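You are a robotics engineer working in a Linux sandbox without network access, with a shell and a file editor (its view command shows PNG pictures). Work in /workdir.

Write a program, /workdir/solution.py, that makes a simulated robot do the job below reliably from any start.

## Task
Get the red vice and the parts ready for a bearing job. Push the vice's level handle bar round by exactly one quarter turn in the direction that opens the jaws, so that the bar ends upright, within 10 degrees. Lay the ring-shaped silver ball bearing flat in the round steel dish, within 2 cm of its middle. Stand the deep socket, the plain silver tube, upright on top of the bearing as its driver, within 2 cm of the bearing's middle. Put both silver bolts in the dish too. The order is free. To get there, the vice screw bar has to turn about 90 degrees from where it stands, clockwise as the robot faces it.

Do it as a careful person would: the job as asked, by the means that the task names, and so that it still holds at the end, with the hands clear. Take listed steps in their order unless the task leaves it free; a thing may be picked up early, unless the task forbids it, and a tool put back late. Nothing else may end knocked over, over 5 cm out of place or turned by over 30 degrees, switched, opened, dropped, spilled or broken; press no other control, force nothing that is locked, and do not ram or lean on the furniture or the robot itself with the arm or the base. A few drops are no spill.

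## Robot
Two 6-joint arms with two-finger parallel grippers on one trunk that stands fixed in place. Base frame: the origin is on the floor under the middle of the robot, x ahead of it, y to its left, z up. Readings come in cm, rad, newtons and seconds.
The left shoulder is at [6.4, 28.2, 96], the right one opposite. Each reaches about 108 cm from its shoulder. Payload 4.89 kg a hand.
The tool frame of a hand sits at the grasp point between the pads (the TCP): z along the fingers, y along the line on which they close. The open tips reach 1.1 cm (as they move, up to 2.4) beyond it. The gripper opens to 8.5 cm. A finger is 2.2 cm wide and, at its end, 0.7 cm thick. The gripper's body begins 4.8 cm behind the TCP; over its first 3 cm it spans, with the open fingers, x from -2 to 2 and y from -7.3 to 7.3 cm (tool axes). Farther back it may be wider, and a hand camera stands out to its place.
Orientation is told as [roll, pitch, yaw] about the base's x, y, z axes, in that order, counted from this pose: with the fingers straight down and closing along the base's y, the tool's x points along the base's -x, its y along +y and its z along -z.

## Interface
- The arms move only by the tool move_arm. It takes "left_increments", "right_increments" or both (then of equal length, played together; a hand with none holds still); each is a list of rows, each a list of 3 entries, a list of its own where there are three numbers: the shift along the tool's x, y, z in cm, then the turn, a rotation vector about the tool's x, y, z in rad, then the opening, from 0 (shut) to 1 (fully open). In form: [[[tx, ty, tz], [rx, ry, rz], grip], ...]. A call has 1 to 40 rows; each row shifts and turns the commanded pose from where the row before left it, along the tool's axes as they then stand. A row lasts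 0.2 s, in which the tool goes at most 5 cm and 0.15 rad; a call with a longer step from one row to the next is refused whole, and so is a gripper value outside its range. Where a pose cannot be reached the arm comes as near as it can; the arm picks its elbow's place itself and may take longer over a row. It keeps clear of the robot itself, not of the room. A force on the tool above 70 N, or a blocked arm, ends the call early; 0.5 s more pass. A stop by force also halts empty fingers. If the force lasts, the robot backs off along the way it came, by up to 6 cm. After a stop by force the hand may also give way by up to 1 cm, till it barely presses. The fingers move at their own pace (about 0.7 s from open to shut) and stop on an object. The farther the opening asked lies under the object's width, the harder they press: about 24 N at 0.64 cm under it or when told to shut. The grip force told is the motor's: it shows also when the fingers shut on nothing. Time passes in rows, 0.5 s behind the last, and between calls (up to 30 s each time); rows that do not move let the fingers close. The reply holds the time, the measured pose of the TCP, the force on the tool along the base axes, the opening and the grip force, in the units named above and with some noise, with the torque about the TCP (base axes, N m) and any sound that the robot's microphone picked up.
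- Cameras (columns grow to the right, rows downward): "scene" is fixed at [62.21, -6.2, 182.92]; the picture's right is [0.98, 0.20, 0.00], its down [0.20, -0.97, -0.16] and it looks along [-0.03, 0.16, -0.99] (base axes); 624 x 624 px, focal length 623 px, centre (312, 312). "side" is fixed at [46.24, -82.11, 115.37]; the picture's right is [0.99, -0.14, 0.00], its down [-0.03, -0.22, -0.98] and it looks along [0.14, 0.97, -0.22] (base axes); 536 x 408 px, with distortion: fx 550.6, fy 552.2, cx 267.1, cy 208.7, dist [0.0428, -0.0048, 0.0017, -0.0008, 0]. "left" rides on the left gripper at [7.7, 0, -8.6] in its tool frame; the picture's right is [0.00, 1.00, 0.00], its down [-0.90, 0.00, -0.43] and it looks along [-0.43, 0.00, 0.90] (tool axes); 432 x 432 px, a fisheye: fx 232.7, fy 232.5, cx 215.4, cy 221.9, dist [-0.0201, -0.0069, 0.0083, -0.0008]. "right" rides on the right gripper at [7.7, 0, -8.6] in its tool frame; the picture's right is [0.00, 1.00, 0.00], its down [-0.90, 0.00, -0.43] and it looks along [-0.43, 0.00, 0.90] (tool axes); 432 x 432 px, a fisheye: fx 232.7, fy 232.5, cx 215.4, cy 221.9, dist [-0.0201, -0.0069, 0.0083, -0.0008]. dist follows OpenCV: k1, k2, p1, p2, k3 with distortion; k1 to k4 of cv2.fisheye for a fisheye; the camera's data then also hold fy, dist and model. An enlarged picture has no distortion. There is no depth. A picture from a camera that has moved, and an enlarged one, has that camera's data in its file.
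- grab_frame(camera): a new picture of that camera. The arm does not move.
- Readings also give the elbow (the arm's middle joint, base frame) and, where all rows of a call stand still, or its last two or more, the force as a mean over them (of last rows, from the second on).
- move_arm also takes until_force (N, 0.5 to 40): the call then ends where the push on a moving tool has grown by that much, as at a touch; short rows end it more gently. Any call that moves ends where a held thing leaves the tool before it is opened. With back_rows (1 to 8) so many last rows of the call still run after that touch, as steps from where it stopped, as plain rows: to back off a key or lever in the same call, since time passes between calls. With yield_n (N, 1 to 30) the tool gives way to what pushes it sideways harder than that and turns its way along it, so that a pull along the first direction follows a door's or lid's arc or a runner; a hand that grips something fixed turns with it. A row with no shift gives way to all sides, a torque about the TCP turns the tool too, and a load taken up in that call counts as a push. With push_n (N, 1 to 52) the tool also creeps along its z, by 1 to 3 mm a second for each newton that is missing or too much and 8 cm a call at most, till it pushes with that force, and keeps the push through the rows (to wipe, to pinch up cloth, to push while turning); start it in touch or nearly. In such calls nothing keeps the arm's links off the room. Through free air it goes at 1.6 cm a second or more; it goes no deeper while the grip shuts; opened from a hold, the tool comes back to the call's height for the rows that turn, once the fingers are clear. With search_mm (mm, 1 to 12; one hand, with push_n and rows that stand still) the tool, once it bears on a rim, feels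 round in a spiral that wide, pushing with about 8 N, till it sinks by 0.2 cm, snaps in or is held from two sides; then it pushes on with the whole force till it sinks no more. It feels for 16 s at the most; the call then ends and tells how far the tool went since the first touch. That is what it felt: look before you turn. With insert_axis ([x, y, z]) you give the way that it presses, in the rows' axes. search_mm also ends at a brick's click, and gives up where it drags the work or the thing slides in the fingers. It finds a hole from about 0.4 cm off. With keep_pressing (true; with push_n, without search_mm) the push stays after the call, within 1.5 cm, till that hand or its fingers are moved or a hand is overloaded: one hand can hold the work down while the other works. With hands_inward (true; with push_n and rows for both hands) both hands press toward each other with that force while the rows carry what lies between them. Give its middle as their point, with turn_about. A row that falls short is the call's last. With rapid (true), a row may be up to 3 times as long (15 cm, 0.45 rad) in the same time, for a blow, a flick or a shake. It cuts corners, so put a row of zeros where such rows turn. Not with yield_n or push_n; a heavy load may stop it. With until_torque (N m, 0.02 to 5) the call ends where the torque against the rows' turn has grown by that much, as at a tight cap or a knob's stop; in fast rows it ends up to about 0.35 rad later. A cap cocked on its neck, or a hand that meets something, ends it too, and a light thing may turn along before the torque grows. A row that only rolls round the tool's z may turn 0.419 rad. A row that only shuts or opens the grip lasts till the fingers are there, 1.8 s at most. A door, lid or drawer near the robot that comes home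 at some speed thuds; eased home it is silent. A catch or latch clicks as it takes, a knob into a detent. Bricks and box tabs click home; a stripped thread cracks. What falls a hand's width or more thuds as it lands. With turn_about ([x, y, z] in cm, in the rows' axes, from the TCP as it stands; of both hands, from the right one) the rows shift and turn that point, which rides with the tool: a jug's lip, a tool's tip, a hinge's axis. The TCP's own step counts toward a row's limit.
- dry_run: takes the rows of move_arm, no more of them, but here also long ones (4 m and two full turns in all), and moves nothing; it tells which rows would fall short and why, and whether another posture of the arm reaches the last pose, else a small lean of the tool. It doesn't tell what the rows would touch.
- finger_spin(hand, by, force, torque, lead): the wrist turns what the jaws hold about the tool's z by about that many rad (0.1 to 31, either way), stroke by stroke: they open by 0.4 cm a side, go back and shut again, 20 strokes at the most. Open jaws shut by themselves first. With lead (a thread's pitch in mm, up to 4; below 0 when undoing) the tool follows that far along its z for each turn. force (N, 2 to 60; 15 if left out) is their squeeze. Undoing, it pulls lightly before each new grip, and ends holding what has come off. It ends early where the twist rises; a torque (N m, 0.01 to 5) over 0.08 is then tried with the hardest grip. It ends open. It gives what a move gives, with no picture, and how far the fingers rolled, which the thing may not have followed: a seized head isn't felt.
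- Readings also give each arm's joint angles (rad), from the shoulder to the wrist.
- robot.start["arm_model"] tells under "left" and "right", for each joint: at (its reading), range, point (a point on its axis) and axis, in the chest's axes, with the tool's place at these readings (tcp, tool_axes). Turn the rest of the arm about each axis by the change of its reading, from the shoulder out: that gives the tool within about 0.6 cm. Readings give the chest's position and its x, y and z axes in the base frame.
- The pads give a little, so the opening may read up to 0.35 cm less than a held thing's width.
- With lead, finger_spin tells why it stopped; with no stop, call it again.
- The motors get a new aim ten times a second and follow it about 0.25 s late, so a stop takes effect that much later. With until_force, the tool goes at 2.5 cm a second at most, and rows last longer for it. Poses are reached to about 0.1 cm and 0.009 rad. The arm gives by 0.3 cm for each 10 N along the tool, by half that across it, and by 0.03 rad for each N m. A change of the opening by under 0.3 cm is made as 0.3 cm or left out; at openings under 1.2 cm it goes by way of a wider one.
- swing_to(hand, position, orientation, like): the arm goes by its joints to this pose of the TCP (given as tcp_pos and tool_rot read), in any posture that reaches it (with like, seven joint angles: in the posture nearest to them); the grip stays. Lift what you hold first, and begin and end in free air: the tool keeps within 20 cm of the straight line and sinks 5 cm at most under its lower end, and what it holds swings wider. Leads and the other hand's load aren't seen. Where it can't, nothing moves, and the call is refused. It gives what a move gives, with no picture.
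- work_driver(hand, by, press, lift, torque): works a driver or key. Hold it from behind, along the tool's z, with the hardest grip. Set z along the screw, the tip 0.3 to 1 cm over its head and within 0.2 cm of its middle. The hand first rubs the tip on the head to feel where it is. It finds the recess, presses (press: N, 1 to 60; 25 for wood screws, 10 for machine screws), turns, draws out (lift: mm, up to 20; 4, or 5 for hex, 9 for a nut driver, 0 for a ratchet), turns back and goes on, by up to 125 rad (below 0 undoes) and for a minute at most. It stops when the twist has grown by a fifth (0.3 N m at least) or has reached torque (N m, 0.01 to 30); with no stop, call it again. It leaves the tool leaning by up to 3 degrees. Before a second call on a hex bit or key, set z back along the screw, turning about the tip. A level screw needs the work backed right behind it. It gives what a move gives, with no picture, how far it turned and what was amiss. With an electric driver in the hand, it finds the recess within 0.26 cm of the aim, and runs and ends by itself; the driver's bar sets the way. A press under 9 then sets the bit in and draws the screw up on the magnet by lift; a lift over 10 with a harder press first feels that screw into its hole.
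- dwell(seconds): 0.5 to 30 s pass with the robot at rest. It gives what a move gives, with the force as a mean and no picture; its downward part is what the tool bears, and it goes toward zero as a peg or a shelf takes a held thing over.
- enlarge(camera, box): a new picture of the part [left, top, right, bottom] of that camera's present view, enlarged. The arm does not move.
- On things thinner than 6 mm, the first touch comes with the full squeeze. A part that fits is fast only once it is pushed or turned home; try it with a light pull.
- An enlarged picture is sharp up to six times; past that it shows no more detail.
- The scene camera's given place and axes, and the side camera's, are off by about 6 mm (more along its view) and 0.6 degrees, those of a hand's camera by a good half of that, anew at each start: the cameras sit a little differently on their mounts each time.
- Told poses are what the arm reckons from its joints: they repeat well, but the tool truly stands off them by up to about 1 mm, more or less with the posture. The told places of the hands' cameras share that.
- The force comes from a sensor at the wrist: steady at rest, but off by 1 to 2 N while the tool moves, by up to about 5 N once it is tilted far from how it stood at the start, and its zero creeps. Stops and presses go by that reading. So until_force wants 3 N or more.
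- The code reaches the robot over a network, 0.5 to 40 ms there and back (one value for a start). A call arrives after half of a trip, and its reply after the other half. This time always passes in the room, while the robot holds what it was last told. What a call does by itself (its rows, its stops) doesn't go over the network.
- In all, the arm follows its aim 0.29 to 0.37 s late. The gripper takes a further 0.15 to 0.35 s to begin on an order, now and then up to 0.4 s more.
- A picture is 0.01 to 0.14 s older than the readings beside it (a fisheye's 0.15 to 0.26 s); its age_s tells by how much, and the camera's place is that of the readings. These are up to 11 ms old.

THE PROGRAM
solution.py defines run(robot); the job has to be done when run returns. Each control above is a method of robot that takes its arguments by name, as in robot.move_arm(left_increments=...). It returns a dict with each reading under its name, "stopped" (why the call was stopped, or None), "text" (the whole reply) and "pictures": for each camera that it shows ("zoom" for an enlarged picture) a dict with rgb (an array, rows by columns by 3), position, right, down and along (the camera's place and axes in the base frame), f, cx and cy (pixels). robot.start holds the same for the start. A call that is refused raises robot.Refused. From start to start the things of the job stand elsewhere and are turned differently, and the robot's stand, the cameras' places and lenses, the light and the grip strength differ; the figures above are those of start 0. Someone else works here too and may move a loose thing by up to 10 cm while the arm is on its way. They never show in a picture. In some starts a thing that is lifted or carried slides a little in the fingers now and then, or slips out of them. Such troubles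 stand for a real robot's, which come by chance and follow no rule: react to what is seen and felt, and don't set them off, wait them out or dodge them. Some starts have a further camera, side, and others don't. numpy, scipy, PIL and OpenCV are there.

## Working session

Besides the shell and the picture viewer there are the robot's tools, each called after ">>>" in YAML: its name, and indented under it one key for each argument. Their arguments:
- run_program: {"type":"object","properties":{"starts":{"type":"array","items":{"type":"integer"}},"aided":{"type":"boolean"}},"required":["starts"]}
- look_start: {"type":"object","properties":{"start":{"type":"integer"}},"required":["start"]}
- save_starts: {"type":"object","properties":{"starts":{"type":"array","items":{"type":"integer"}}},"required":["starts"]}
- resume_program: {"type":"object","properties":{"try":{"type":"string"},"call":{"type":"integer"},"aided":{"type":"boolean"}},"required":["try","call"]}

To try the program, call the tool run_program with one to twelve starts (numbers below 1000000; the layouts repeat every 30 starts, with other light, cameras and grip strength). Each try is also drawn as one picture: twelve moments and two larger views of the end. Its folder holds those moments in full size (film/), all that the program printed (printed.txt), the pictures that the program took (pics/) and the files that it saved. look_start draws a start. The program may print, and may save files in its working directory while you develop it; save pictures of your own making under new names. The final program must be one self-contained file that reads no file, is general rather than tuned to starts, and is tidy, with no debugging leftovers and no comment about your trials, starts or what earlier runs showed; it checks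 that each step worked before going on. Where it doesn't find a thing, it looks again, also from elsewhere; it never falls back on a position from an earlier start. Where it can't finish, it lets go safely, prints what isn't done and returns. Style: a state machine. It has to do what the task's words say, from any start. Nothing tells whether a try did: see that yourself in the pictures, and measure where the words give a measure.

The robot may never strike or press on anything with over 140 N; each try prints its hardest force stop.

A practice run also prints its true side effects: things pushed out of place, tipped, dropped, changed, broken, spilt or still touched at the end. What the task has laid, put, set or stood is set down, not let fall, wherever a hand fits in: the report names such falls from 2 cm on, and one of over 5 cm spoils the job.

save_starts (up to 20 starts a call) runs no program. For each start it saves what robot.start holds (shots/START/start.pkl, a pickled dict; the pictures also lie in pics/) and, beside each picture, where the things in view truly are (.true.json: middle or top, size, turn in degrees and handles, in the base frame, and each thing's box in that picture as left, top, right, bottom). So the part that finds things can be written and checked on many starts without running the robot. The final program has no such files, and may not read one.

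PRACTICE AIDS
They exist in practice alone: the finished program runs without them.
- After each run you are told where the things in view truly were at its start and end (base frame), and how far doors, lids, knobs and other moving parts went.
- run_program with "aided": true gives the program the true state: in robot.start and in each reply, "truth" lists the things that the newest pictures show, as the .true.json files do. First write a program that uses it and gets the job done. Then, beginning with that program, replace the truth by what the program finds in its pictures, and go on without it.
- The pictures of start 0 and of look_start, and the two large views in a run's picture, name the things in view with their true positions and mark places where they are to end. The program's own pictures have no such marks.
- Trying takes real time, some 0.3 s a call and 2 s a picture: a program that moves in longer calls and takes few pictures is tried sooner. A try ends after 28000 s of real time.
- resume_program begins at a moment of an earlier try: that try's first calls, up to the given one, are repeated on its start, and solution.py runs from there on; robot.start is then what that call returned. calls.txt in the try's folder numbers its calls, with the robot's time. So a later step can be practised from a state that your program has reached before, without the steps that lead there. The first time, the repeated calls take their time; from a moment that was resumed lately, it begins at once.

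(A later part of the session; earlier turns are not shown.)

>>> run_program:
  starts: [90,91,92,93,94,95,96,97,98,99,100,101]

```text
start 90: the program ran to its end; ended at 305 s after 149 calls; force stops 0; side effects: none; picture: runs/020_start90/film.png
truly, at the start (base frame, cm): vice screw bar middle [55.0, 12.0, 84.6], turned to 0.0 degrees (shut 0.0, open 200.0); ball bearing race middle [68.1, -7.2, 80.6], turned 40.0 degrees; steel parts dish middle [83.2, 12.7, 82.1], turned 3.0 degrees; deep socket middle [67.8, -16.7, 83.0], turned -99.0 degrees; bolt middle [83.9, -11.2, 80.9], turned 125.0 degrees; bolt middle [90.3, -2.1, 80.9], turned 108.0 degrees; bench grinder plug middle [64.8, 29.5, 88.5], turned 90.0 degrees; vice jaw middle [62.5, 12.0, 87.0], slid to 0.0 (shut 0.0, open 8.0); bench grinder cord middle [71.3, 33.9, 81.2]; bench grinder wheels middle [83.0, 50.0, 92.5], turned to 0.0 degrees (shut 0.0, open 180.0)
truly, at the end (base frame, cm): vice screw bar middle [54.8, 12.0, 84.6], turned to 89.2 degrees (shut 0.0, open 200.0); ball bearing race middle [83.3, 12.8, 82.0], turned 100.0 degrees; steel parts dish middle [83.2, 12.7, 82.1], turned 3.0 degrees; deep socket middle [83.4, 12.8, 85.6], turned -100.0 degrees; bolt middle [79.8, 12.9, 82.3], turned 86.0 degrees; bolt middle [86.8, 13.7, 82.3], turned 107.0 degrees; bench grinder plug middle [64.8, 29.5, 88.5], turned 90.0 degrees; bench grinder cord middle [71.3, 33.9, 81.2]; bench grinder wheels middle [83.0, 50.0, 92.5], turned to 0.0 degrees (shut 0.0, open 180.0); vice jaw middle [62.3, 12.0, 87.0], slid to 0.15 (shut 0.0, open 8.0)
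truly, parts that move: vice screw bar turns from 0 (shut) to 200 (open) degrees: 0 at the start, 0 to 89.2 on the way, 89.2 at the end; vice jaw slides from 0 (shut) to 80 (open) mm: 0 at the start, 0 to 1.5 on the way, 1.5 at the end; bench grinder wheels turns from 0 (shut) to 180 (open) degrees: 0 at the start, 0 to 0 on the way, 0 at the end; shop scale tare button slides from 0 (shut) to 2 (open) mm: -0 at the start, -0 to -0 on the way, -0 at the end
The job is done.

start 91: the program ran to its end; ended at 376 s after 211 calls; force stops 0; side effects: none; picture: runs/020_start91/film.png
truly, at the start (base frame, cm): vice screw bar middle [55.0, 7.0, 84.6], turned to 0.0 degrees (shut 0.0, open 200.0); ball bearing race middle [93.2, -8.5, 80.6], turned -93.0 degrees; steel parts dish middle [94.7, 16.1, 82.1], turned -59.0 degrees; deep socket middle [73.4, -15.6, 83.0], turned 83.0 degrees; bolt middle [87.2, -15.3, 80.9], turned -3.0 degrees; bolt middle [68.0, -30.1, 80.9], turned -40.0 degrees; bench grinder plug middle [64.8, 24.5, 88.5], turned 90.0 degrees; vice jaw middle [62.5, 7.0, 87.0], slid to 0.0 (shut 0.0, open 8.0); bench grinder cord middle [71.3, 28.9, 81.2]; bench grinder wheels middle [83.0, 45.0, 92.5], turned to 0.0 degrees (shut 0.0, open 180.0)
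truly, at the end (base frame, cm): vice screw bar middle [54.8, 7.0, 84.6], turned to 91.4 degrees (shut 0.0, open 200.0); ball bearing race middle [99.8, 12.3, 82.0], turned -78.0 degrees; steel parts dish middle [99.9, 12.4, 82.1], turned -64.0 degrees; deep socket middle [99.5, 12.3, 85.6], turned 111.0 degrees; bolt middle [103.2, 9.0, 82.3], turned 36.0 degrees; bolt middle [103.3, 15.5, 82.3], turned -54.0 degrees; bench grinder plug middle [64.8, 24.5, 88.5], turned 90.0 degrees; bench grinder wheels middle [83.0, 45.0, 92.5], turned to 0.0 degrees (shut 0.0, open 180.0); bench grinder cord middle [71.3, 28.9, 81.2]
truly, parts that move: vice screw bar turns from 0 (shut) to 200 (open) degrees: 0 at the start, 0 to 91.4 on the way, 91.4 at the end; vice jaw slides from 0 (shut) to 80 (open) mm: 0 at the start, 0 to 1.5 on the way, 1.5 at the end; bench grinder wheels turns from 0 (shut) to 180 (open) degrees: 0 at the start, 0 to 0 on the way, 0 at the end; shop scale tare button slides from 0 (shut) to 2 (open) mm: -0 at the start, -0 to -0 on the way, -0 at the end; charger power key slides from 0 (shut) to 2 (open) mm: -0 at the start, -0 to -0 on the way, -0 at the end
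The job is done.

start 92: the program ran to its end; ended at 459 s after 286 calls; force stops 0; side effects: none; picture: runs/020_start92/film.png
truly, at the start (base frame, cm): vice screw bar middle [55.0, 12.0, 84.6], turned to 0.0 degrees (shut 0.0, open 200.0); ball bearing race middle [83.1, 4.5, 80.6], turned 122.0 degrees; steel parts dish middle [90.8, 24.6, 82.1], turned -41.0 degrees; deep socket middle [63.1, -8.2, 83.0], turned -48.0 degrees; bolt middle [85.7, -20.1, 80.9], turned -172.0 degrees; bolt middle [91.4, -26.0, 80.9], turned 47.0 degrees; vice jaw middle [62.5, 12.0, 87.0], slid to 0.0 (shut 0.0, open 8.0); bench grinder plug middle [64.9, 29.5, 88.5], turned 90.0 degrees; bench grinder cord middle [71.3, 33.9, 81.2]; bench grinder wheels middle [83.0, 50.0, 92.5], turned to 0.0 degrees (shut 0.0, open 180.0)
truly, at the end (base frame, cm): vice screw bar middle [54.8, 12.0, 84.6], turned to 89.9 degrees (shut 0.0, open 200.0); ball bearing race middle [91.1, 24.7, 82.0], turned 115.0 degrees; steel parts dish middle [90.8, 24.6, 82.1], turned -41.0 degrees; deep socket middle [91.2, 24.9, 85.6], turned -55.0 degrees; bolt middle [94.6, 22.2, 82.2], turned -121.0 degrees; bolt middle [88.4, 27.1, 82.3], turned 45.0 degrees; bench grinder plug middle [64.9, 29.5, 88.5], turned 90.0 degrees; bench grinder cord middle [71.3, 33.9, 81.2]; bench grinder wheels middle [83.0, 50.0, 92.5], turned to 0.0 degrees (shut 0.0, open 180.0); vice jaw middle [62.3, 12.0, 87.0], slid to 0.15 (shut 0.0, open 8.0)
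truly, parts that move: vice screw bar turns from 0 (shut) to 200 (open) degrees: 0 at the start, 0 to 89.9 on the way, 89.9 at the end; vice jaw slides from 0 (shut) to 80 (open) mm: 0 at the start, 0 to 1.5 on the way, 1.5 at the end; bench grinder wheels turns from 0 (shut) to 180 (open) degrees: 0 at the start, 0 to 0 on the way, 0 at the end; shop scale tare button slides from 0 (shut) to 2 (open) mm: -0 at the start, -0 to -0 on the way, -0 at the end
The job is done.

start 93: the program ran to its end; ended at 363 s after 177 calls; force stops 0; side effects: none; picture: runs/020_start93/film.png
truly, at the start (base frame, cm): vice screw bar middle [55.0, 7.0, 84.6], turned to 0.0 degrees (shut 0.0, open 200.0); ball bearing race middle [73.1, -31.2, 80.6], turned -21.0 degrees; steel parts dish middle [89.5, 21.0, 82.1], turned 107.0 degrees; deep socket middle [82.7, -26.6, 83.0], turned -86.0 degrees; bolt middle [82.9, -9.5, 80.9], turned 36.0 degrees; bolt middle [72.6, -11.3, 80.9], turned 65.0 degrees; bench grinder plug middle [64.8, 24.5, 88.5], turned 90.0 degrees; vice jaw middle [62.5, 7.0, 87.0], slid to 0.0 (shut 0.0, open 8.0); bench grinder cord middle [71.3, 28.9, 81.2]; bench grinder wheels middle [83.0, 45.0, 92.5], turned to 0.0 degrees (shut 0.0, open 180.0)
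truly, at the end (base frame, cm): vice screw bar middle [54.8, 7.0, 84.6], turned to 90.7 degrees (shut 0.0, open 200.0); ball bearing race middle [89.4, 20.9, 82.0], turned 10.0 degrees; steel parts dish middle [89.5, 21.0, 82.1], turned 107.0 degrees; deep socket middle [89.2, 20.8, 85.6], turned 18.0 degrees; bolt middle [93.0, 19.0, 82.3], turned 58.0 degrees; bolt middle [86.2, 22.8, 82.3], turned 60.0 degrees; bench grinder plug middle [64.8, 24.5, 88.5], turned 90.0 degrees; bench grinder wheels middle [83.0, 45.0, 92.5], turned to 0.0 degrees (shut 0.0, open 180.0); bench grinder cord middle [71.3, 28.9, 81.2]
truly, parts that move: vice screw bar turns from 0 (shut) to 200 (open) degrees: 0 at the start, 0 to 90.7 on the way, 90.7 at the end; vice jaw slides from 0 (shut) to 80 (open) mm: 0 at the start, 0 to 1.5 on the way, 1.5 at the end; bench grinder wheels turns from 0 (shut) to 180 (open) degrees: 0 at the start, 0 to 0 on the way, 0 at the end; shop scale tare button slides from 0 (shut) to 2 (open) mm: -0 at the start, -0 to -0 on the way, -0 at the end
The job is done.

start 94: the program ran to its end; ended at 359 s after 187 calls; force stops 0; side effects: none; picture: runs/020_start94/film.png
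truly, at the start (base frame, cm): vice screw bar middle [55.0, 7.0, 84.6], turned to 0.0 degrees (shut 0.0, open 200.0); ball bearing race middle [85.5, -28.9, 80.6], turned -19.0 degrees; steel parts dish middle [86.1, 5.1, 82.1], turned 101.0 degrees; deep socket middle [84.4, -15.2, 83.0], turned 89.0 degrees; bolt middle [94.7, -16.5, 80.9], turned -39.0 degrees; bolt middle [67.4, -5.0, 80.9], turned -45.0 degrees; vice jaw middle [62.5, 7.0, 87.0], slid to 0.0 (shut 0.0, open 8.0); bench grinder plug middle [64.8, 24.5, 88.5], turned 90.0 degrees; bench grinder cord middle [71.3, 28.9, 81.2]; bench grinder wheels middle [83.0, 45.0, 92.5], turned to 0.0 degrees (shut 0.0, open 180.0)
truly, at the end (base frame, cm): vice screw bar middle [54.8, 7.0, 84.6], turned to 89.8 degrees (shut 0.0, open 200.0); ball bearing race middle [86.1, 5.1, 82.0], turned -34.0 degrees; steel parts dish middle [86.1, 5.1, 82.1], turned 101.0 degrees; deep socket middle [86.0, 5.1, 85.6], turned 83.0 degrees; bolt middle [82.6, 5.8, 82.3], turned 75.0 degrees; bolt middle [89.6, 4.2, 82.3], turned -109.0 degrees; bench grinder plug middle [64.8, 24.5, 88.5], turned 90.0 degrees; bench grinder wheels middle [83.0, 45.0, 92.5], turned to 0.0 degrees (shut 0.0, open 180.0); bench grinder cord middle [71.3, 28.9, 81.2]
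truly, parts that move: vice screw bar turns from 0 (shut) to 200 (open) degrees: 0 at the start, 0 to 89.8 on the way, 89.8 at the end; vice jaw slides from 0 (shut) to 80 (open) mm: 0 at the start, 0 to 1.5 on the way, 1.5 at the end; bench grinder wheels turns from 0 (shut) to 180 (open) degrees: 0 at the start, 0 to 0 on the way, 0 at the end; shop scale tare button slides from 0 (shut) to 2 (open) mm: -0 at the start, -0 to -0 on the way, -0 at the end
The job is done.

start 95: the program ran to its end; ended at 294 s after 149 calls; force stops 0; side effects: none; picture: runs/020_start95/film.png
truly, at the start (base frame, cm): vice screw bar middle [55.0, 12.0, 84.6], turned to 0.0 degrees (shut 0.0, open 200.0); ball bearing race middle [89.6, -21.2, 80.6], turned 147.0 degrees; steel parts dish middle [74.2, -4.6, 82.1], turned 99.0 degrees; deep socket middle [71.9, -16.7, 83.0], turned 71.0 degrees; bolt middle [78.3, -21.9, 80.9], turned 33.0 degrees; bolt middle [88.5, -8.5, 80.9], turned 115.0 degrees; vice jaw middle [62.5, 12.0, 87.0], slid to 0.0 (shut 0.0, open 8.0); bench grinder plug middle [64.9, 29.5, 88.5], turned 90.0 degrees; bench grinder cord middle [71.3, 33.9, 81.2]
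truly, at the end (base frame, cm): vice screw bar middle [54.8, 12.0, 84.6], turned to 90.7 degrees (shut 0.0, open 200.0); ball bearing race middle [74.2, -4.5, 82.0], turned 117.0 degrees; steel parts dish middle [74.2, -4.6, 82.1], turned 99.0 degrees; deep socket middle [74.2, -4.5, 85.6], turned 72.0 degrees; bolt middle [71.1, -2.9, 82.3], turned 59.0 degrees; bolt middle [77.9, -5.5, 82.3], turned 75.0 degrees; bench grinder plug middle [64.9, 29.5, 88.5], turned 90.0 degrees; bench grinder cord middle [71.3, 33.9, 81.2]; bench grinder wheels middle [83.0, 50.0, 92.5], turned to 0.0 degrees (shut 0.0, open 180.0); vice jaw middle [62.3, 12.0, 87.0], slid to 0.15 (shut 0.0, open 8.0)
truly, parts that move: vice screw bar turns from 0 (shut) to 200 (open) degrees: 0 at the start, 0 to 90.7 on the way, 90.7 at the end; vice jaw slides from 0 (shut) to 80 (open) mm: 0 at the start, 0 to 1.5 on the way, 1.5 at the end; bench grinder wheels turns from 0 (shut) to 180 (open) degrees: 0 at the start, 0 to 0 on the way, 0 at the end; shop scale tare button slides from 0 (shut) to 2 (open) mm: -0 at the start, -0 to -0 on the way, -0 at the end
The job is done.

start 96: the program ran to its end; ended at 389 s after 184 calls; force stops 0; side effects: none; picture: runs/020_start96/film.png
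truly, at the start (base frame, cm): vice screw bar middle [55.0, 12.0, 84.6], turned to 0.0 degrees (shut 0.0, open 200.0); ball bearing race middle [68.9, 1.2, 80.6], turned -27.0 degrees; steel parts dish middle [86.3, 31.4, 82.1], turned 173.0 degrees; deep socket middle [70.7, -26.6, 83.0], turned -149.0 degrees; bolt middle [89.0, -27.0, 80.9], turned -128.0 degrees; bolt middle [83.7, -19.7, 80.9], turned -45.0 degrees; bench grinder plug middle [64.9, 29.5, 88.5], turned 90.0 degrees; vice jaw middle [62.5, 12.0, 87.0], slid to 0.0 (shut 0.0, open 8.0); bench grinder cord middle [71.3, 33.9, 81.2]; bench grinder wheels middle [83.0, 50.0, 92.5], turned to 0.0 degrees (shut 0.0, open 180.0)
truly, at the end (base frame, cm): vice screw bar middle [54.8, 12.0, 84.6], turned to 91.5 degrees (shut 0.0, open 200.0); ball bearing race middle [86.4, 31.4, 82.0], turned -26.0 degrees; steel parts dish middle [86.3, 31.4, 82.1], turned 173.0 degrees; deep socket middle [86.4, 31.2, 85.6], turned -30.0 degrees; bolt middle [88.2, 28.5, 82.3], turned -151.0 degrees; bolt middle [82.8, 33.2, 82.3], turned 65.0 degrees; bench grinder plug middle [64.9, 29.5, 88.5], turned 90.0 degrees; bench grinder cord middle [71.3, 33.9, 81.2]; bench grinder wheels middle [83.0, 50.0, 92.5], turned to 0.0 degrees (shut 0.0, open 180.0); vice jaw middle [62.3, 12.0, 87.0], slid to 0.15 (shut 0.0, open 8.0)
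truly, parts that move: vice screw bar turns from 0 (shut) to 200 (open) degrees: 0 at the start, 0 to 91.5 on the way, 91.5 at the end; vice jaw slides from 0 (shut) to 80 (open) mm: 0 at the start, 0 to 1.5 on the way, 1.5 at the end; bench grinder wheels turns from 0 (shut) to 180 (open) degrees: 0 at the start, 0 to 0 on the way, 0 at the end; shop scale tare button slides from 0 (shut) to 2 (open) mm: -0 at the start, -0 to -0 on the way, -0 at the end
The job is done.

start 97: the program ran to its end; ended at 482 s after 244 calls; force stops 0; side effects: none; picture: runs/020_start97/film.png
truly, at the start (base frame, cm): vice screw bar middle [55.0, 12.0, 84.6], turned to 0.0 degrees (shut 0.0, open 200.0); ball bearing race middle [64.2, -22.5, 80.6], turned -81.0 degrees; steel parts dish middle [83.7, 5.0, 82.1], turned -75.0 degrees; deep socket middle [71.7, -15.8, 83.0], turned -73.0 degrees; bolt middle [71.0, -7.2, 80.9], turned 115.0 degrees; bolt middle [82.0, -17.9, 80.9], turned -81.0 degrees; vice jaw middle [62.5, 12.0, 87.0], slid to 0.0 (shut 0.0, open 8.0); bench grinder plug middle [64.9, 29.5, 88.5], turned 90.0 degrees; bench grinder cord middle [71.3, 33.9, 81.2]
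truly, at the end (base frame, cm): vice screw bar middle [54.8, 12.0, 84.6], turned to 91.9 degrees (shut 0.0, open 200.0); ball bearing race middle [83.7, 5.1, 82.0], turned -67.0 degrees; steel parts dish middle [83.7, 5.0, 82.1], turned -75.0 degrees; deep socket middle [83.7, 4.9, 85.6], turned 174.0 degrees; bolt middle [87.0, 6.7, 82.3], turned 120.0 degrees; bolt middle [80.3, 3.2, 82.3], turned -62.0 degrees; bench grinder plug middle [64.9, 29.5, 88.5], turned 90.0 degrees; bench grinder cord middle [71.3, 33.9, 81.2]; bench grinder wheels middle [83.0, 50.0, 92.5], turned to 0.0 degrees (shut 0.0, open 180.0); vice jaw middle [62.3, 12.0, 87.0], slid to 0.15 (shut 0.0, open 8.0)
truly, parts that move: vice screw bar turns from 0 (shut) to 200 (open) degrees: 0 at the start, 0 to 91.9 on the way, 91.9 at the end; vice jaw slides from 0 (shut) to 80 (open) mm: 0 at the start, 0 to 1.5 on the way, 1.5 at the end; bench grinder wheels turns from 0 (shut) to 180 (open) degrees: 0 at the start, 0 to 0 on the way, 0 at the end; shop scale tare button slides from 0 (shut) to 2 (open) mm: -0 at the start, -0 to -0 on the way, -0 at the end
The job is done.

start 98: the program ran to its end; ended at 336 s after 184 calls; force stops 0; side effects: none; picture: runs/020_start98/film.png
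truly, at the start (base frame, cm): vice screw bar middle [55.0, 12.0, 84.6], turned to 0.0 degrees (shut 0.0, open 200.0); ball bearing race middle [77.0, -16.0, 80.6], turned -124.0 degrees; steel parts dish middle [86.1, 13.6, 82.1], turned -26.0 degrees; deep socket middle [71.3, 0.5, 83.0], turned -156.0 degrees; bolt middle [67.8, -6.6, 80.9], turned -46.0 degrees; bolt middle [75.8, -25.2, 80.9], turned -64.0 degrees; bench grinder plug middle [64.9, 29.5, 88.5], turned 90.0 degrees; vice jaw middle [62.5, 12.0, 87.0], slid to 0.0 (shut 0.0, open 8.0); bench grinder cord middle [71.3, 33.9, 81.2]; bench grinder wheels middle [83.0, 50.0, 92.5], turned to 0.0 degrees (shut 0.0, open 180.0)
truly, at the end (base frame, cm): vice screw bar middle [54.8, 12.0, 84.6], turned to 90.6 degrees (shut 0.0, open 200.0); ball bearing race middle [86.1, 13.7, 82.0], turned -63.0 degrees; steel parts dish middle [86.1, 13.6, 82.1], turned -26.0 degrees; deep socket middle [86.3, 13.7, 85.6], turned -142.0 degrees; bolt middle [82.9, 11.9, 82.3], turned -60.0 degrees; bolt middle [89.9, 14.7, 82.3], turned -75.0 degrees; bench grinder plug middle [64.9, 29.5, 88.5], turned 90.0 degrees; bench grinder cord middle [71.3, 33.9, 81.2]; bench grinder wheels middle [83.0, 50.0, 92.5], turned to 0.0 degrees (shut 0.0, open 180.0); vice jaw middle [62.3, 12.0, 87.0], slid to 0.15 (shut 0.0, open 8.0)
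truly, parts that move: vice screw bar turns from 0 (shut) to 200 (open) degrees: 0 at the start, 0 to 90.6 on the way, 90.6 at the end; vice jaw slides from 0 (shut) to 80 (open) mm: 0 at the start, 0 to 1.5 on the way, 1.5 at the end; bench grinder wheels turns from 0 (shut) to 180 (open) degrees: 0 at the start, 0 to 0 on the way, 0 at the end; shop scale tare button slides from 0 (shut) to 2 (open) mm: -0 at the start, -0 to -0 on the way, -0 at the end
The job is done.

start 99: the program ran to its end; ended at 704 s after 350 calls; force stops 0; side effects: none; picture: runs/020_start99/film.png
truly, at the start (base frame, cm): vice screw bar middle [55.0, 7.0, 84.6], turned to 0.0 degrees (shut 0.0, open 200.0); ball bearing race middle [89.4, -28.6, 80.6], turned -44.0 degrees; steel parts dish middle [84.7, 6.4, 82.1], turned -59.0 degrees; deep socket middle [84.1, -11.9, 83.0], turned 97.0 degrees; bolt middle [92.2, -10.2, 80.9], turned -157.0 degrees; bolt middle [78.4, -11.8, 80.9], turned 179.0 degrees; bench grinder plug middle [64.8, 24.5, 88.5], turned 90.0 degrees; vice jaw middle [62.5, 7.0, 87.0], slid to 0.0 (shut 0.0, open 8.0); bench grinder cord middle [71.3, 28.9, 81.2]; bench grinder wheels middle [83.0, 45.0, 92.5], turned to 0.0 degrees (shut 0.0, open 180.0)
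truly, at the end (base frame, cm): vice screw bar middle [54.8, 7.0, 84.6], turned to 91.8 degrees (shut 0.0, open 200.0); ball bearing race middle [84.7, 6.4, 82.0], turned 47.0 degrees; steel parts dish middle [84.7, 6.4, 82.1], turned -59.0 degrees; deep socket middle [84.7, 6.5, 85.6], turned -14.0 degrees; bolt middle [85.7, 3.1, 82.3], turned -167.0 degrees; bolt middle [83.8, 10.2, 82.3], turned -164.0 degrees; bench grinder plug middle [64.8, 24.5, 88.5], turned 90.0 degrees; bench grinder wheels middle [83.0, 45.0, 92.5], turned to 0.0 degrees (shut 0.0, open 180.0); bench grinder cord middle [71.3, 28.9, 81.2]
truly, parts that move: vice screw bar turns from 0 (shut) to 200 (open) degrees: 0 at the start, 0 to 91.8 on the way, 91.8 at the end; vice jaw slides from 0 (shut) to 80 (open) mm: 0 at the start, 0 to 1.5 on the way, 1.5 at the end; bench grinder wheels turns from 0 (shut) to 180 (open) degrees: 0 at the start, 0 to 0 on the way, 0 at the end; shop scale tare button slides from 0 (shut) to 2 (open) mm: -0 at the start, -0 to -0 on the way, -0 at the end
The job is done.

start 100: the program ran to its end; ended at 655 s after 282 calls; force stops 0; side effects: none; picture: runs/020_start100/film.png
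truly, at the start (base frame, cm): vice screw bar middle [55.0, 12.0, 84.6], turned to 0.0 degrees (shut 0.0, open 200.0); ball bearing race middle [90.8, -3.8, 80.6], turned -23.0 degrees; steel parts dish middle [86.9, 15.6, 82.1], turned 161.0 degrees; deep socket middle [76.9, -3.1, 83.0], turned -118.0 degrees; bolt middle [87.3, -19.6, 80.9], turned -9.0 degrees; bolt middle [70.5, -13.0, 80.9], turned 68.0 degrees; bench grinder plug middle [64.9, 29.5, 88.5], turned 90.0 degrees; vice jaw middle [62.5, 12.0, 87.0], slid to 0.0 (shut 0.0, open 8.0); bench grinder cord middle [71.3, 33.9, 81.2]; bench grinder wheels middle [83.0, 50.0, 92.5], turned to 0.0 degrees (shut 0.0, open 180.0)
truly, at the end (base frame, cm): vice screw bar middle [54.8, 12.0, 84.6], turned to 90.1 degrees (shut 0.0, open 200.0); ball bearing race middle [86.9, 15.8, 82.0], turned 7.0 degrees; steel parts dish middle [86.9, 15.6, 82.1], turned 161.0 degrees; deep socket middle [87.0, 15.8, 85.6], turned -113.0 degrees; bolt middle [84.7, 11.9, 82.1], turned -34.0 degrees; bolt middle [90.6, 16.5, 82.3], turned 105.0 degrees; bench grinder plug middle [64.9, 29.5, 88.5], turned 90.0 degrees; bench grinder cord middle [71.3, 33.9, 81.2]; bench grinder wheels middle [83.0, 50.0, 92.5], turned to 0.0 degrees (shut 0.0, open 180.0); vice jaw middle [62.3, 12.0, 87.0], slid to 0.15 (shut 0.0, open 8.0)
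truly, parts that move: vice screw bar turns from 0 (shut) to 200 (open) degrees: 0 at the start, 0 to 90.1 on the way, 90.1 at the end; vice jaw slides from 0 (shut) to 80 (open) mm: 0 at the start, 0 to 1.5 on the way, 1.5 at the end; bench grinder wheels turns from 0 (shut) to 180 (open) degrees: 0 at the start, 0 to 0 on the way, 0 at the end; shop scale tare button slides from 0 (shut) to 2 (open) mm: -0 at the start, -0 to -0 on the way, -0 at the end
The job is done.

start 101: the program ran to its end; ended at 316 s after 163 calls; force stops 0; side effects: none; picture: runs/020_start101/film.png
truly, at the start (base frame, cm): vice screw bar middle [55.0, 12.0, 84.6], turned to 0.0 degrees (shut 0.0, open 200.0); ball bearing race middle [92.5, -6.8, 80.6], turned 53.0 degrees; steel parts dish middle [85.2, 15.8, 82.1], turned -127.0 degrees; deep socket middle [89.9, -22.7, 83.0], turned -130.0 degrees; bolt middle [90.3, 0.9, 80.9], turned 47.0 degrees; bolt middle [62.1, -22.8, 80.7], turned -6.0 degrees; bench grinder plug middle [64.9, 29.5, 88.5], turned 90.0 degrees; vice jaw middle [62.5, 12.0, 87.0], slid to 0.0 (shut 0.0, open 8.0); bench grinder cord middle [71.3, 33.9, 81.2]; bench grinder wheels middle [83.0, 50.0, 92.5], turned to 0.0 degrees (shut 0.0, open 180.0)
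truly, at the end (base frame, cm): vice screw bar middle [54.8, 12.0, 84.6], turned to 90.1 degrees (shut 0.0, open 200.0); ball bearing race middle [85.1, 15.5, 82.0], turned -172.0 degrees; steel parts dish middle [85.2, 15.8, 82.1], turned -127.0 degrees; deep socket middle [85.3, 15.7, 85.6], turned -116.0 degrees; bolt middle [87.0, 12.4, 82.3], turned 28.0 degrees; bolt middle [84.4, 19.2, 82.3], turned 15.0 degrees; bench grinder plug middle [64.9, 29.5, 88.5], turned 90.0 degrees; bench grinder cord middle [71.3, 33.9, 81.2]; bench grinder wheels middle [83.0, 50.0, 92.5], turned to 0.0 degrees (shut 0.0, open 180.0); vice jaw middle [62.3, 12.0, 87.0], slid to 0.15 (shut 0.0, open 8.0)
truly, parts that move: vice screw bar turns from 0 (shut) to 200 (open) degrees: 0 at the start, 0 to 90.1 on the way, 90.1 at the end; vice jaw slides from 0 (shut) to 80 (open) mm: 0 at the start, 0 to 1.5 on the way, 1.5 at the end; bench grinder wheels turns from 0 (shut) to 180 (open) degrees: 0 at the start, 0 to 0 on the way, 0 at the end; shop scale tare button slides from 0 (shut) to 2 (open) mm: -0 at the start, -0 to -0 on the way, -0 at the end
The job is done.
```

```bash
cd /workdir && ls && ls runs | tail -30 && python dev/brief.py '020_*' | head -200; grep LEANT runs/020_*/log.txt
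```

```text
dev
pics
runs
shots
solution.py
src
start0
016_start64
016_start65
016_start68
016_start69
016_start72
016_start73
017_start63
018_start63
019_start63
019_start64
019_start66
019_start70
019_start71
019_start74
019_start76
019_start77
019_start78
019_start79
020_start100
020_start101
020_start90
020_start91
020_start92
020_start93
020_start94
020_start95
020_start96
020_start97
020_start98
020_start99
020_start100 cali(80.20) T1.29 feel(79.99) turn_bar>turn_bar | l bolt DISH 1.3 T0.9 | r bolt DISH 4.8 approach>survey | r bolt bench 0.7 T2.03 | l bolt DISH 1.2 <slip> | r bolt DISH 10.0 grasp>survey | r bolt bench 8.9 grasp>survey | r bolt bench 16.7 grasp>survey | r bolt bench 26.2 grasp>survey | l bearing DISH 1.0 T0.97 | l socket bench 0.9 T2.0 | l bolt DISH 7.2 T0.78 | l socket DISH 0.0 T0.94 choose>finish finish>None[655 cpu 213]
    The job is done.
020_start101 cali(79.92) T1.52 feel(79.95) turn_bar>turn_bar | l bolt DISH 1.2 T1.08 | l bolt DISH 2.2 T0.93 | l bearing DISH 2.0 T0.94 | r socket DISH 1.1 T0.88 choose>finish finish>None[315 cpu 57]
    The job is done.
020_start90 cali(80.28) T1.2 feel(79.99) turn_bar>turn_bar | l bolt DISH 1.8 T0.79 | l bolt DISH 1.9 T0.85 | l bearing DISH 0.6 T0.95 | l socket DISH 0.1 T0.93 choose>finish finish>None[304 cpu 44]
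    The job is done.
020_start91 cali(80.11) T1.33 feel(79.94) turn_bar>turn_bar | l bolt DISH 3.8 approach>survey | l bolt DISH 7.2 T0.78 | l bolt DISH 4.8 T1.08 | l bearing DISH 2.1 T0.93 | l socket DISH 1.6 T0.77 choose>finish finish>None[363 cpu 95]
    The job is done.
020_start92 cali(80.34) T1.07 feel(79.92) turn_bar>turn_bar | r bolt bench 1.0 T2.01 | l bolt DISH 4.7 <slip> set_down>recover | l bolt DISH 1.3 T0.85 | l bearing DISH 0.5 grasp>survey | l bearing DISH 0.5 T0.89 | l socket DISH 0.0 T0.98 choose>finish finish>None[443 cpu 133]
    The job is done.
020_start93 cali(80.12) T1.38 feel(80.00) turn_bar>turn_bar | l bolt DISH 1.3 approach>survey | l bolt DISH 1.4 T0.91 | l bolt DISH 1.6 T0.9 | r bearing bench 0.5 T2.04 | l bearing DISH 0.3 T0.88 | l socket DISH 3.2 T1.01 choose>finish finish>None[362 cpu 59]
    The job is done.
020_start94 cali(80.41) T1.05 feel(79.96) turn_bar>turn_bar | r bolt DISH 1.9 T0.9 | r bolt DISH 2.1 grasp>survey | r bolt DISH 2.3 T0.93 | r bearing DISH 0.8 T0.98 | r socket DISH 0.3 T1.11 choose>finish finish>None[358 cpu 68]
    The job is done.
020_start95 cali(80.14) T1.36 feel(80.01) turn_bar>turn_bar | r bolt DISH 1.4 T0.91 | r bolt DISH 1.4 T0.83 | r bearing DISH 0.6 T0.86 | r socket DISH 0.1 T0.92 choose>finish finish>None[293 cpu 45]
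    The job is done.
020_start96 cali(80.54) T0.9 feel(79.95) turn_bar>turn_bar | r bolt bench 0.9 T2.06 | l bolt DISH 2.6 T0.87 | l bolt DISH 2.1 T0.77 | l bearing DISH 1.4 grasp>survey | l bearing DISH 0.7 T0.85 | l socket DISH 0.9 T0.92 choose>finish finish>None[389 cpu 63]
    The job is done.
020_start97 cali(79.86) T1.67 feel(80.03) turn_bar>turn_bar | l bolt DISH 1.2 T0.86 | r bolt DISH 1.9 grasp>survey | l bolt DISH 1.3 T0.76 | r bearing DISH 0.5 T0.89 | l socket DISH 0.1 <slip> | r socket~ bench 0.5 <slip> | l socket~ bench 0.5 approach>choose | r socket~ bench 0.5 T2.06 | l socket DISH 0.1 T0.89 choose>finish finish>None[481 cpu 104]
    The job is done.
020_start98 cali(80.15) T1.27 feel(79.93) turn_bar>turn_bar | r bolt DISH 2.2 T0.68 | l bolt DISH 1.5 T0.8 | l bearing DISH 0.5 T0.9 | l socket DISH 0.1 T0.93 choose>finish finish>None[324 cpu 80]
    The job is done.
020_start99 cali(79.87) T1.63 feel(80.00) turn_bar>turn_bar | r bolt DISH 1.3 T0.82 | r bolt DISH 1.4 T0.76 | r bearing DISH 2.3 T0.83 | l socket DISH 0.6 T0.9 | l socket~ bench 1.6 T0.83 | l socket DISH 0.1 T0.92 | l socket~ bench 1.6 T0.78 | l socket DISH 0.1 T0.9 | l socket~ bench 1.6 T0.87 | l socket DISH 0.1 T0.94 | l socket~ bench 1.6 T0.87 | l socket DISH 0.1 T0.9 choose>finish finish>None[703 cpu 120]
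    The job is done.
```

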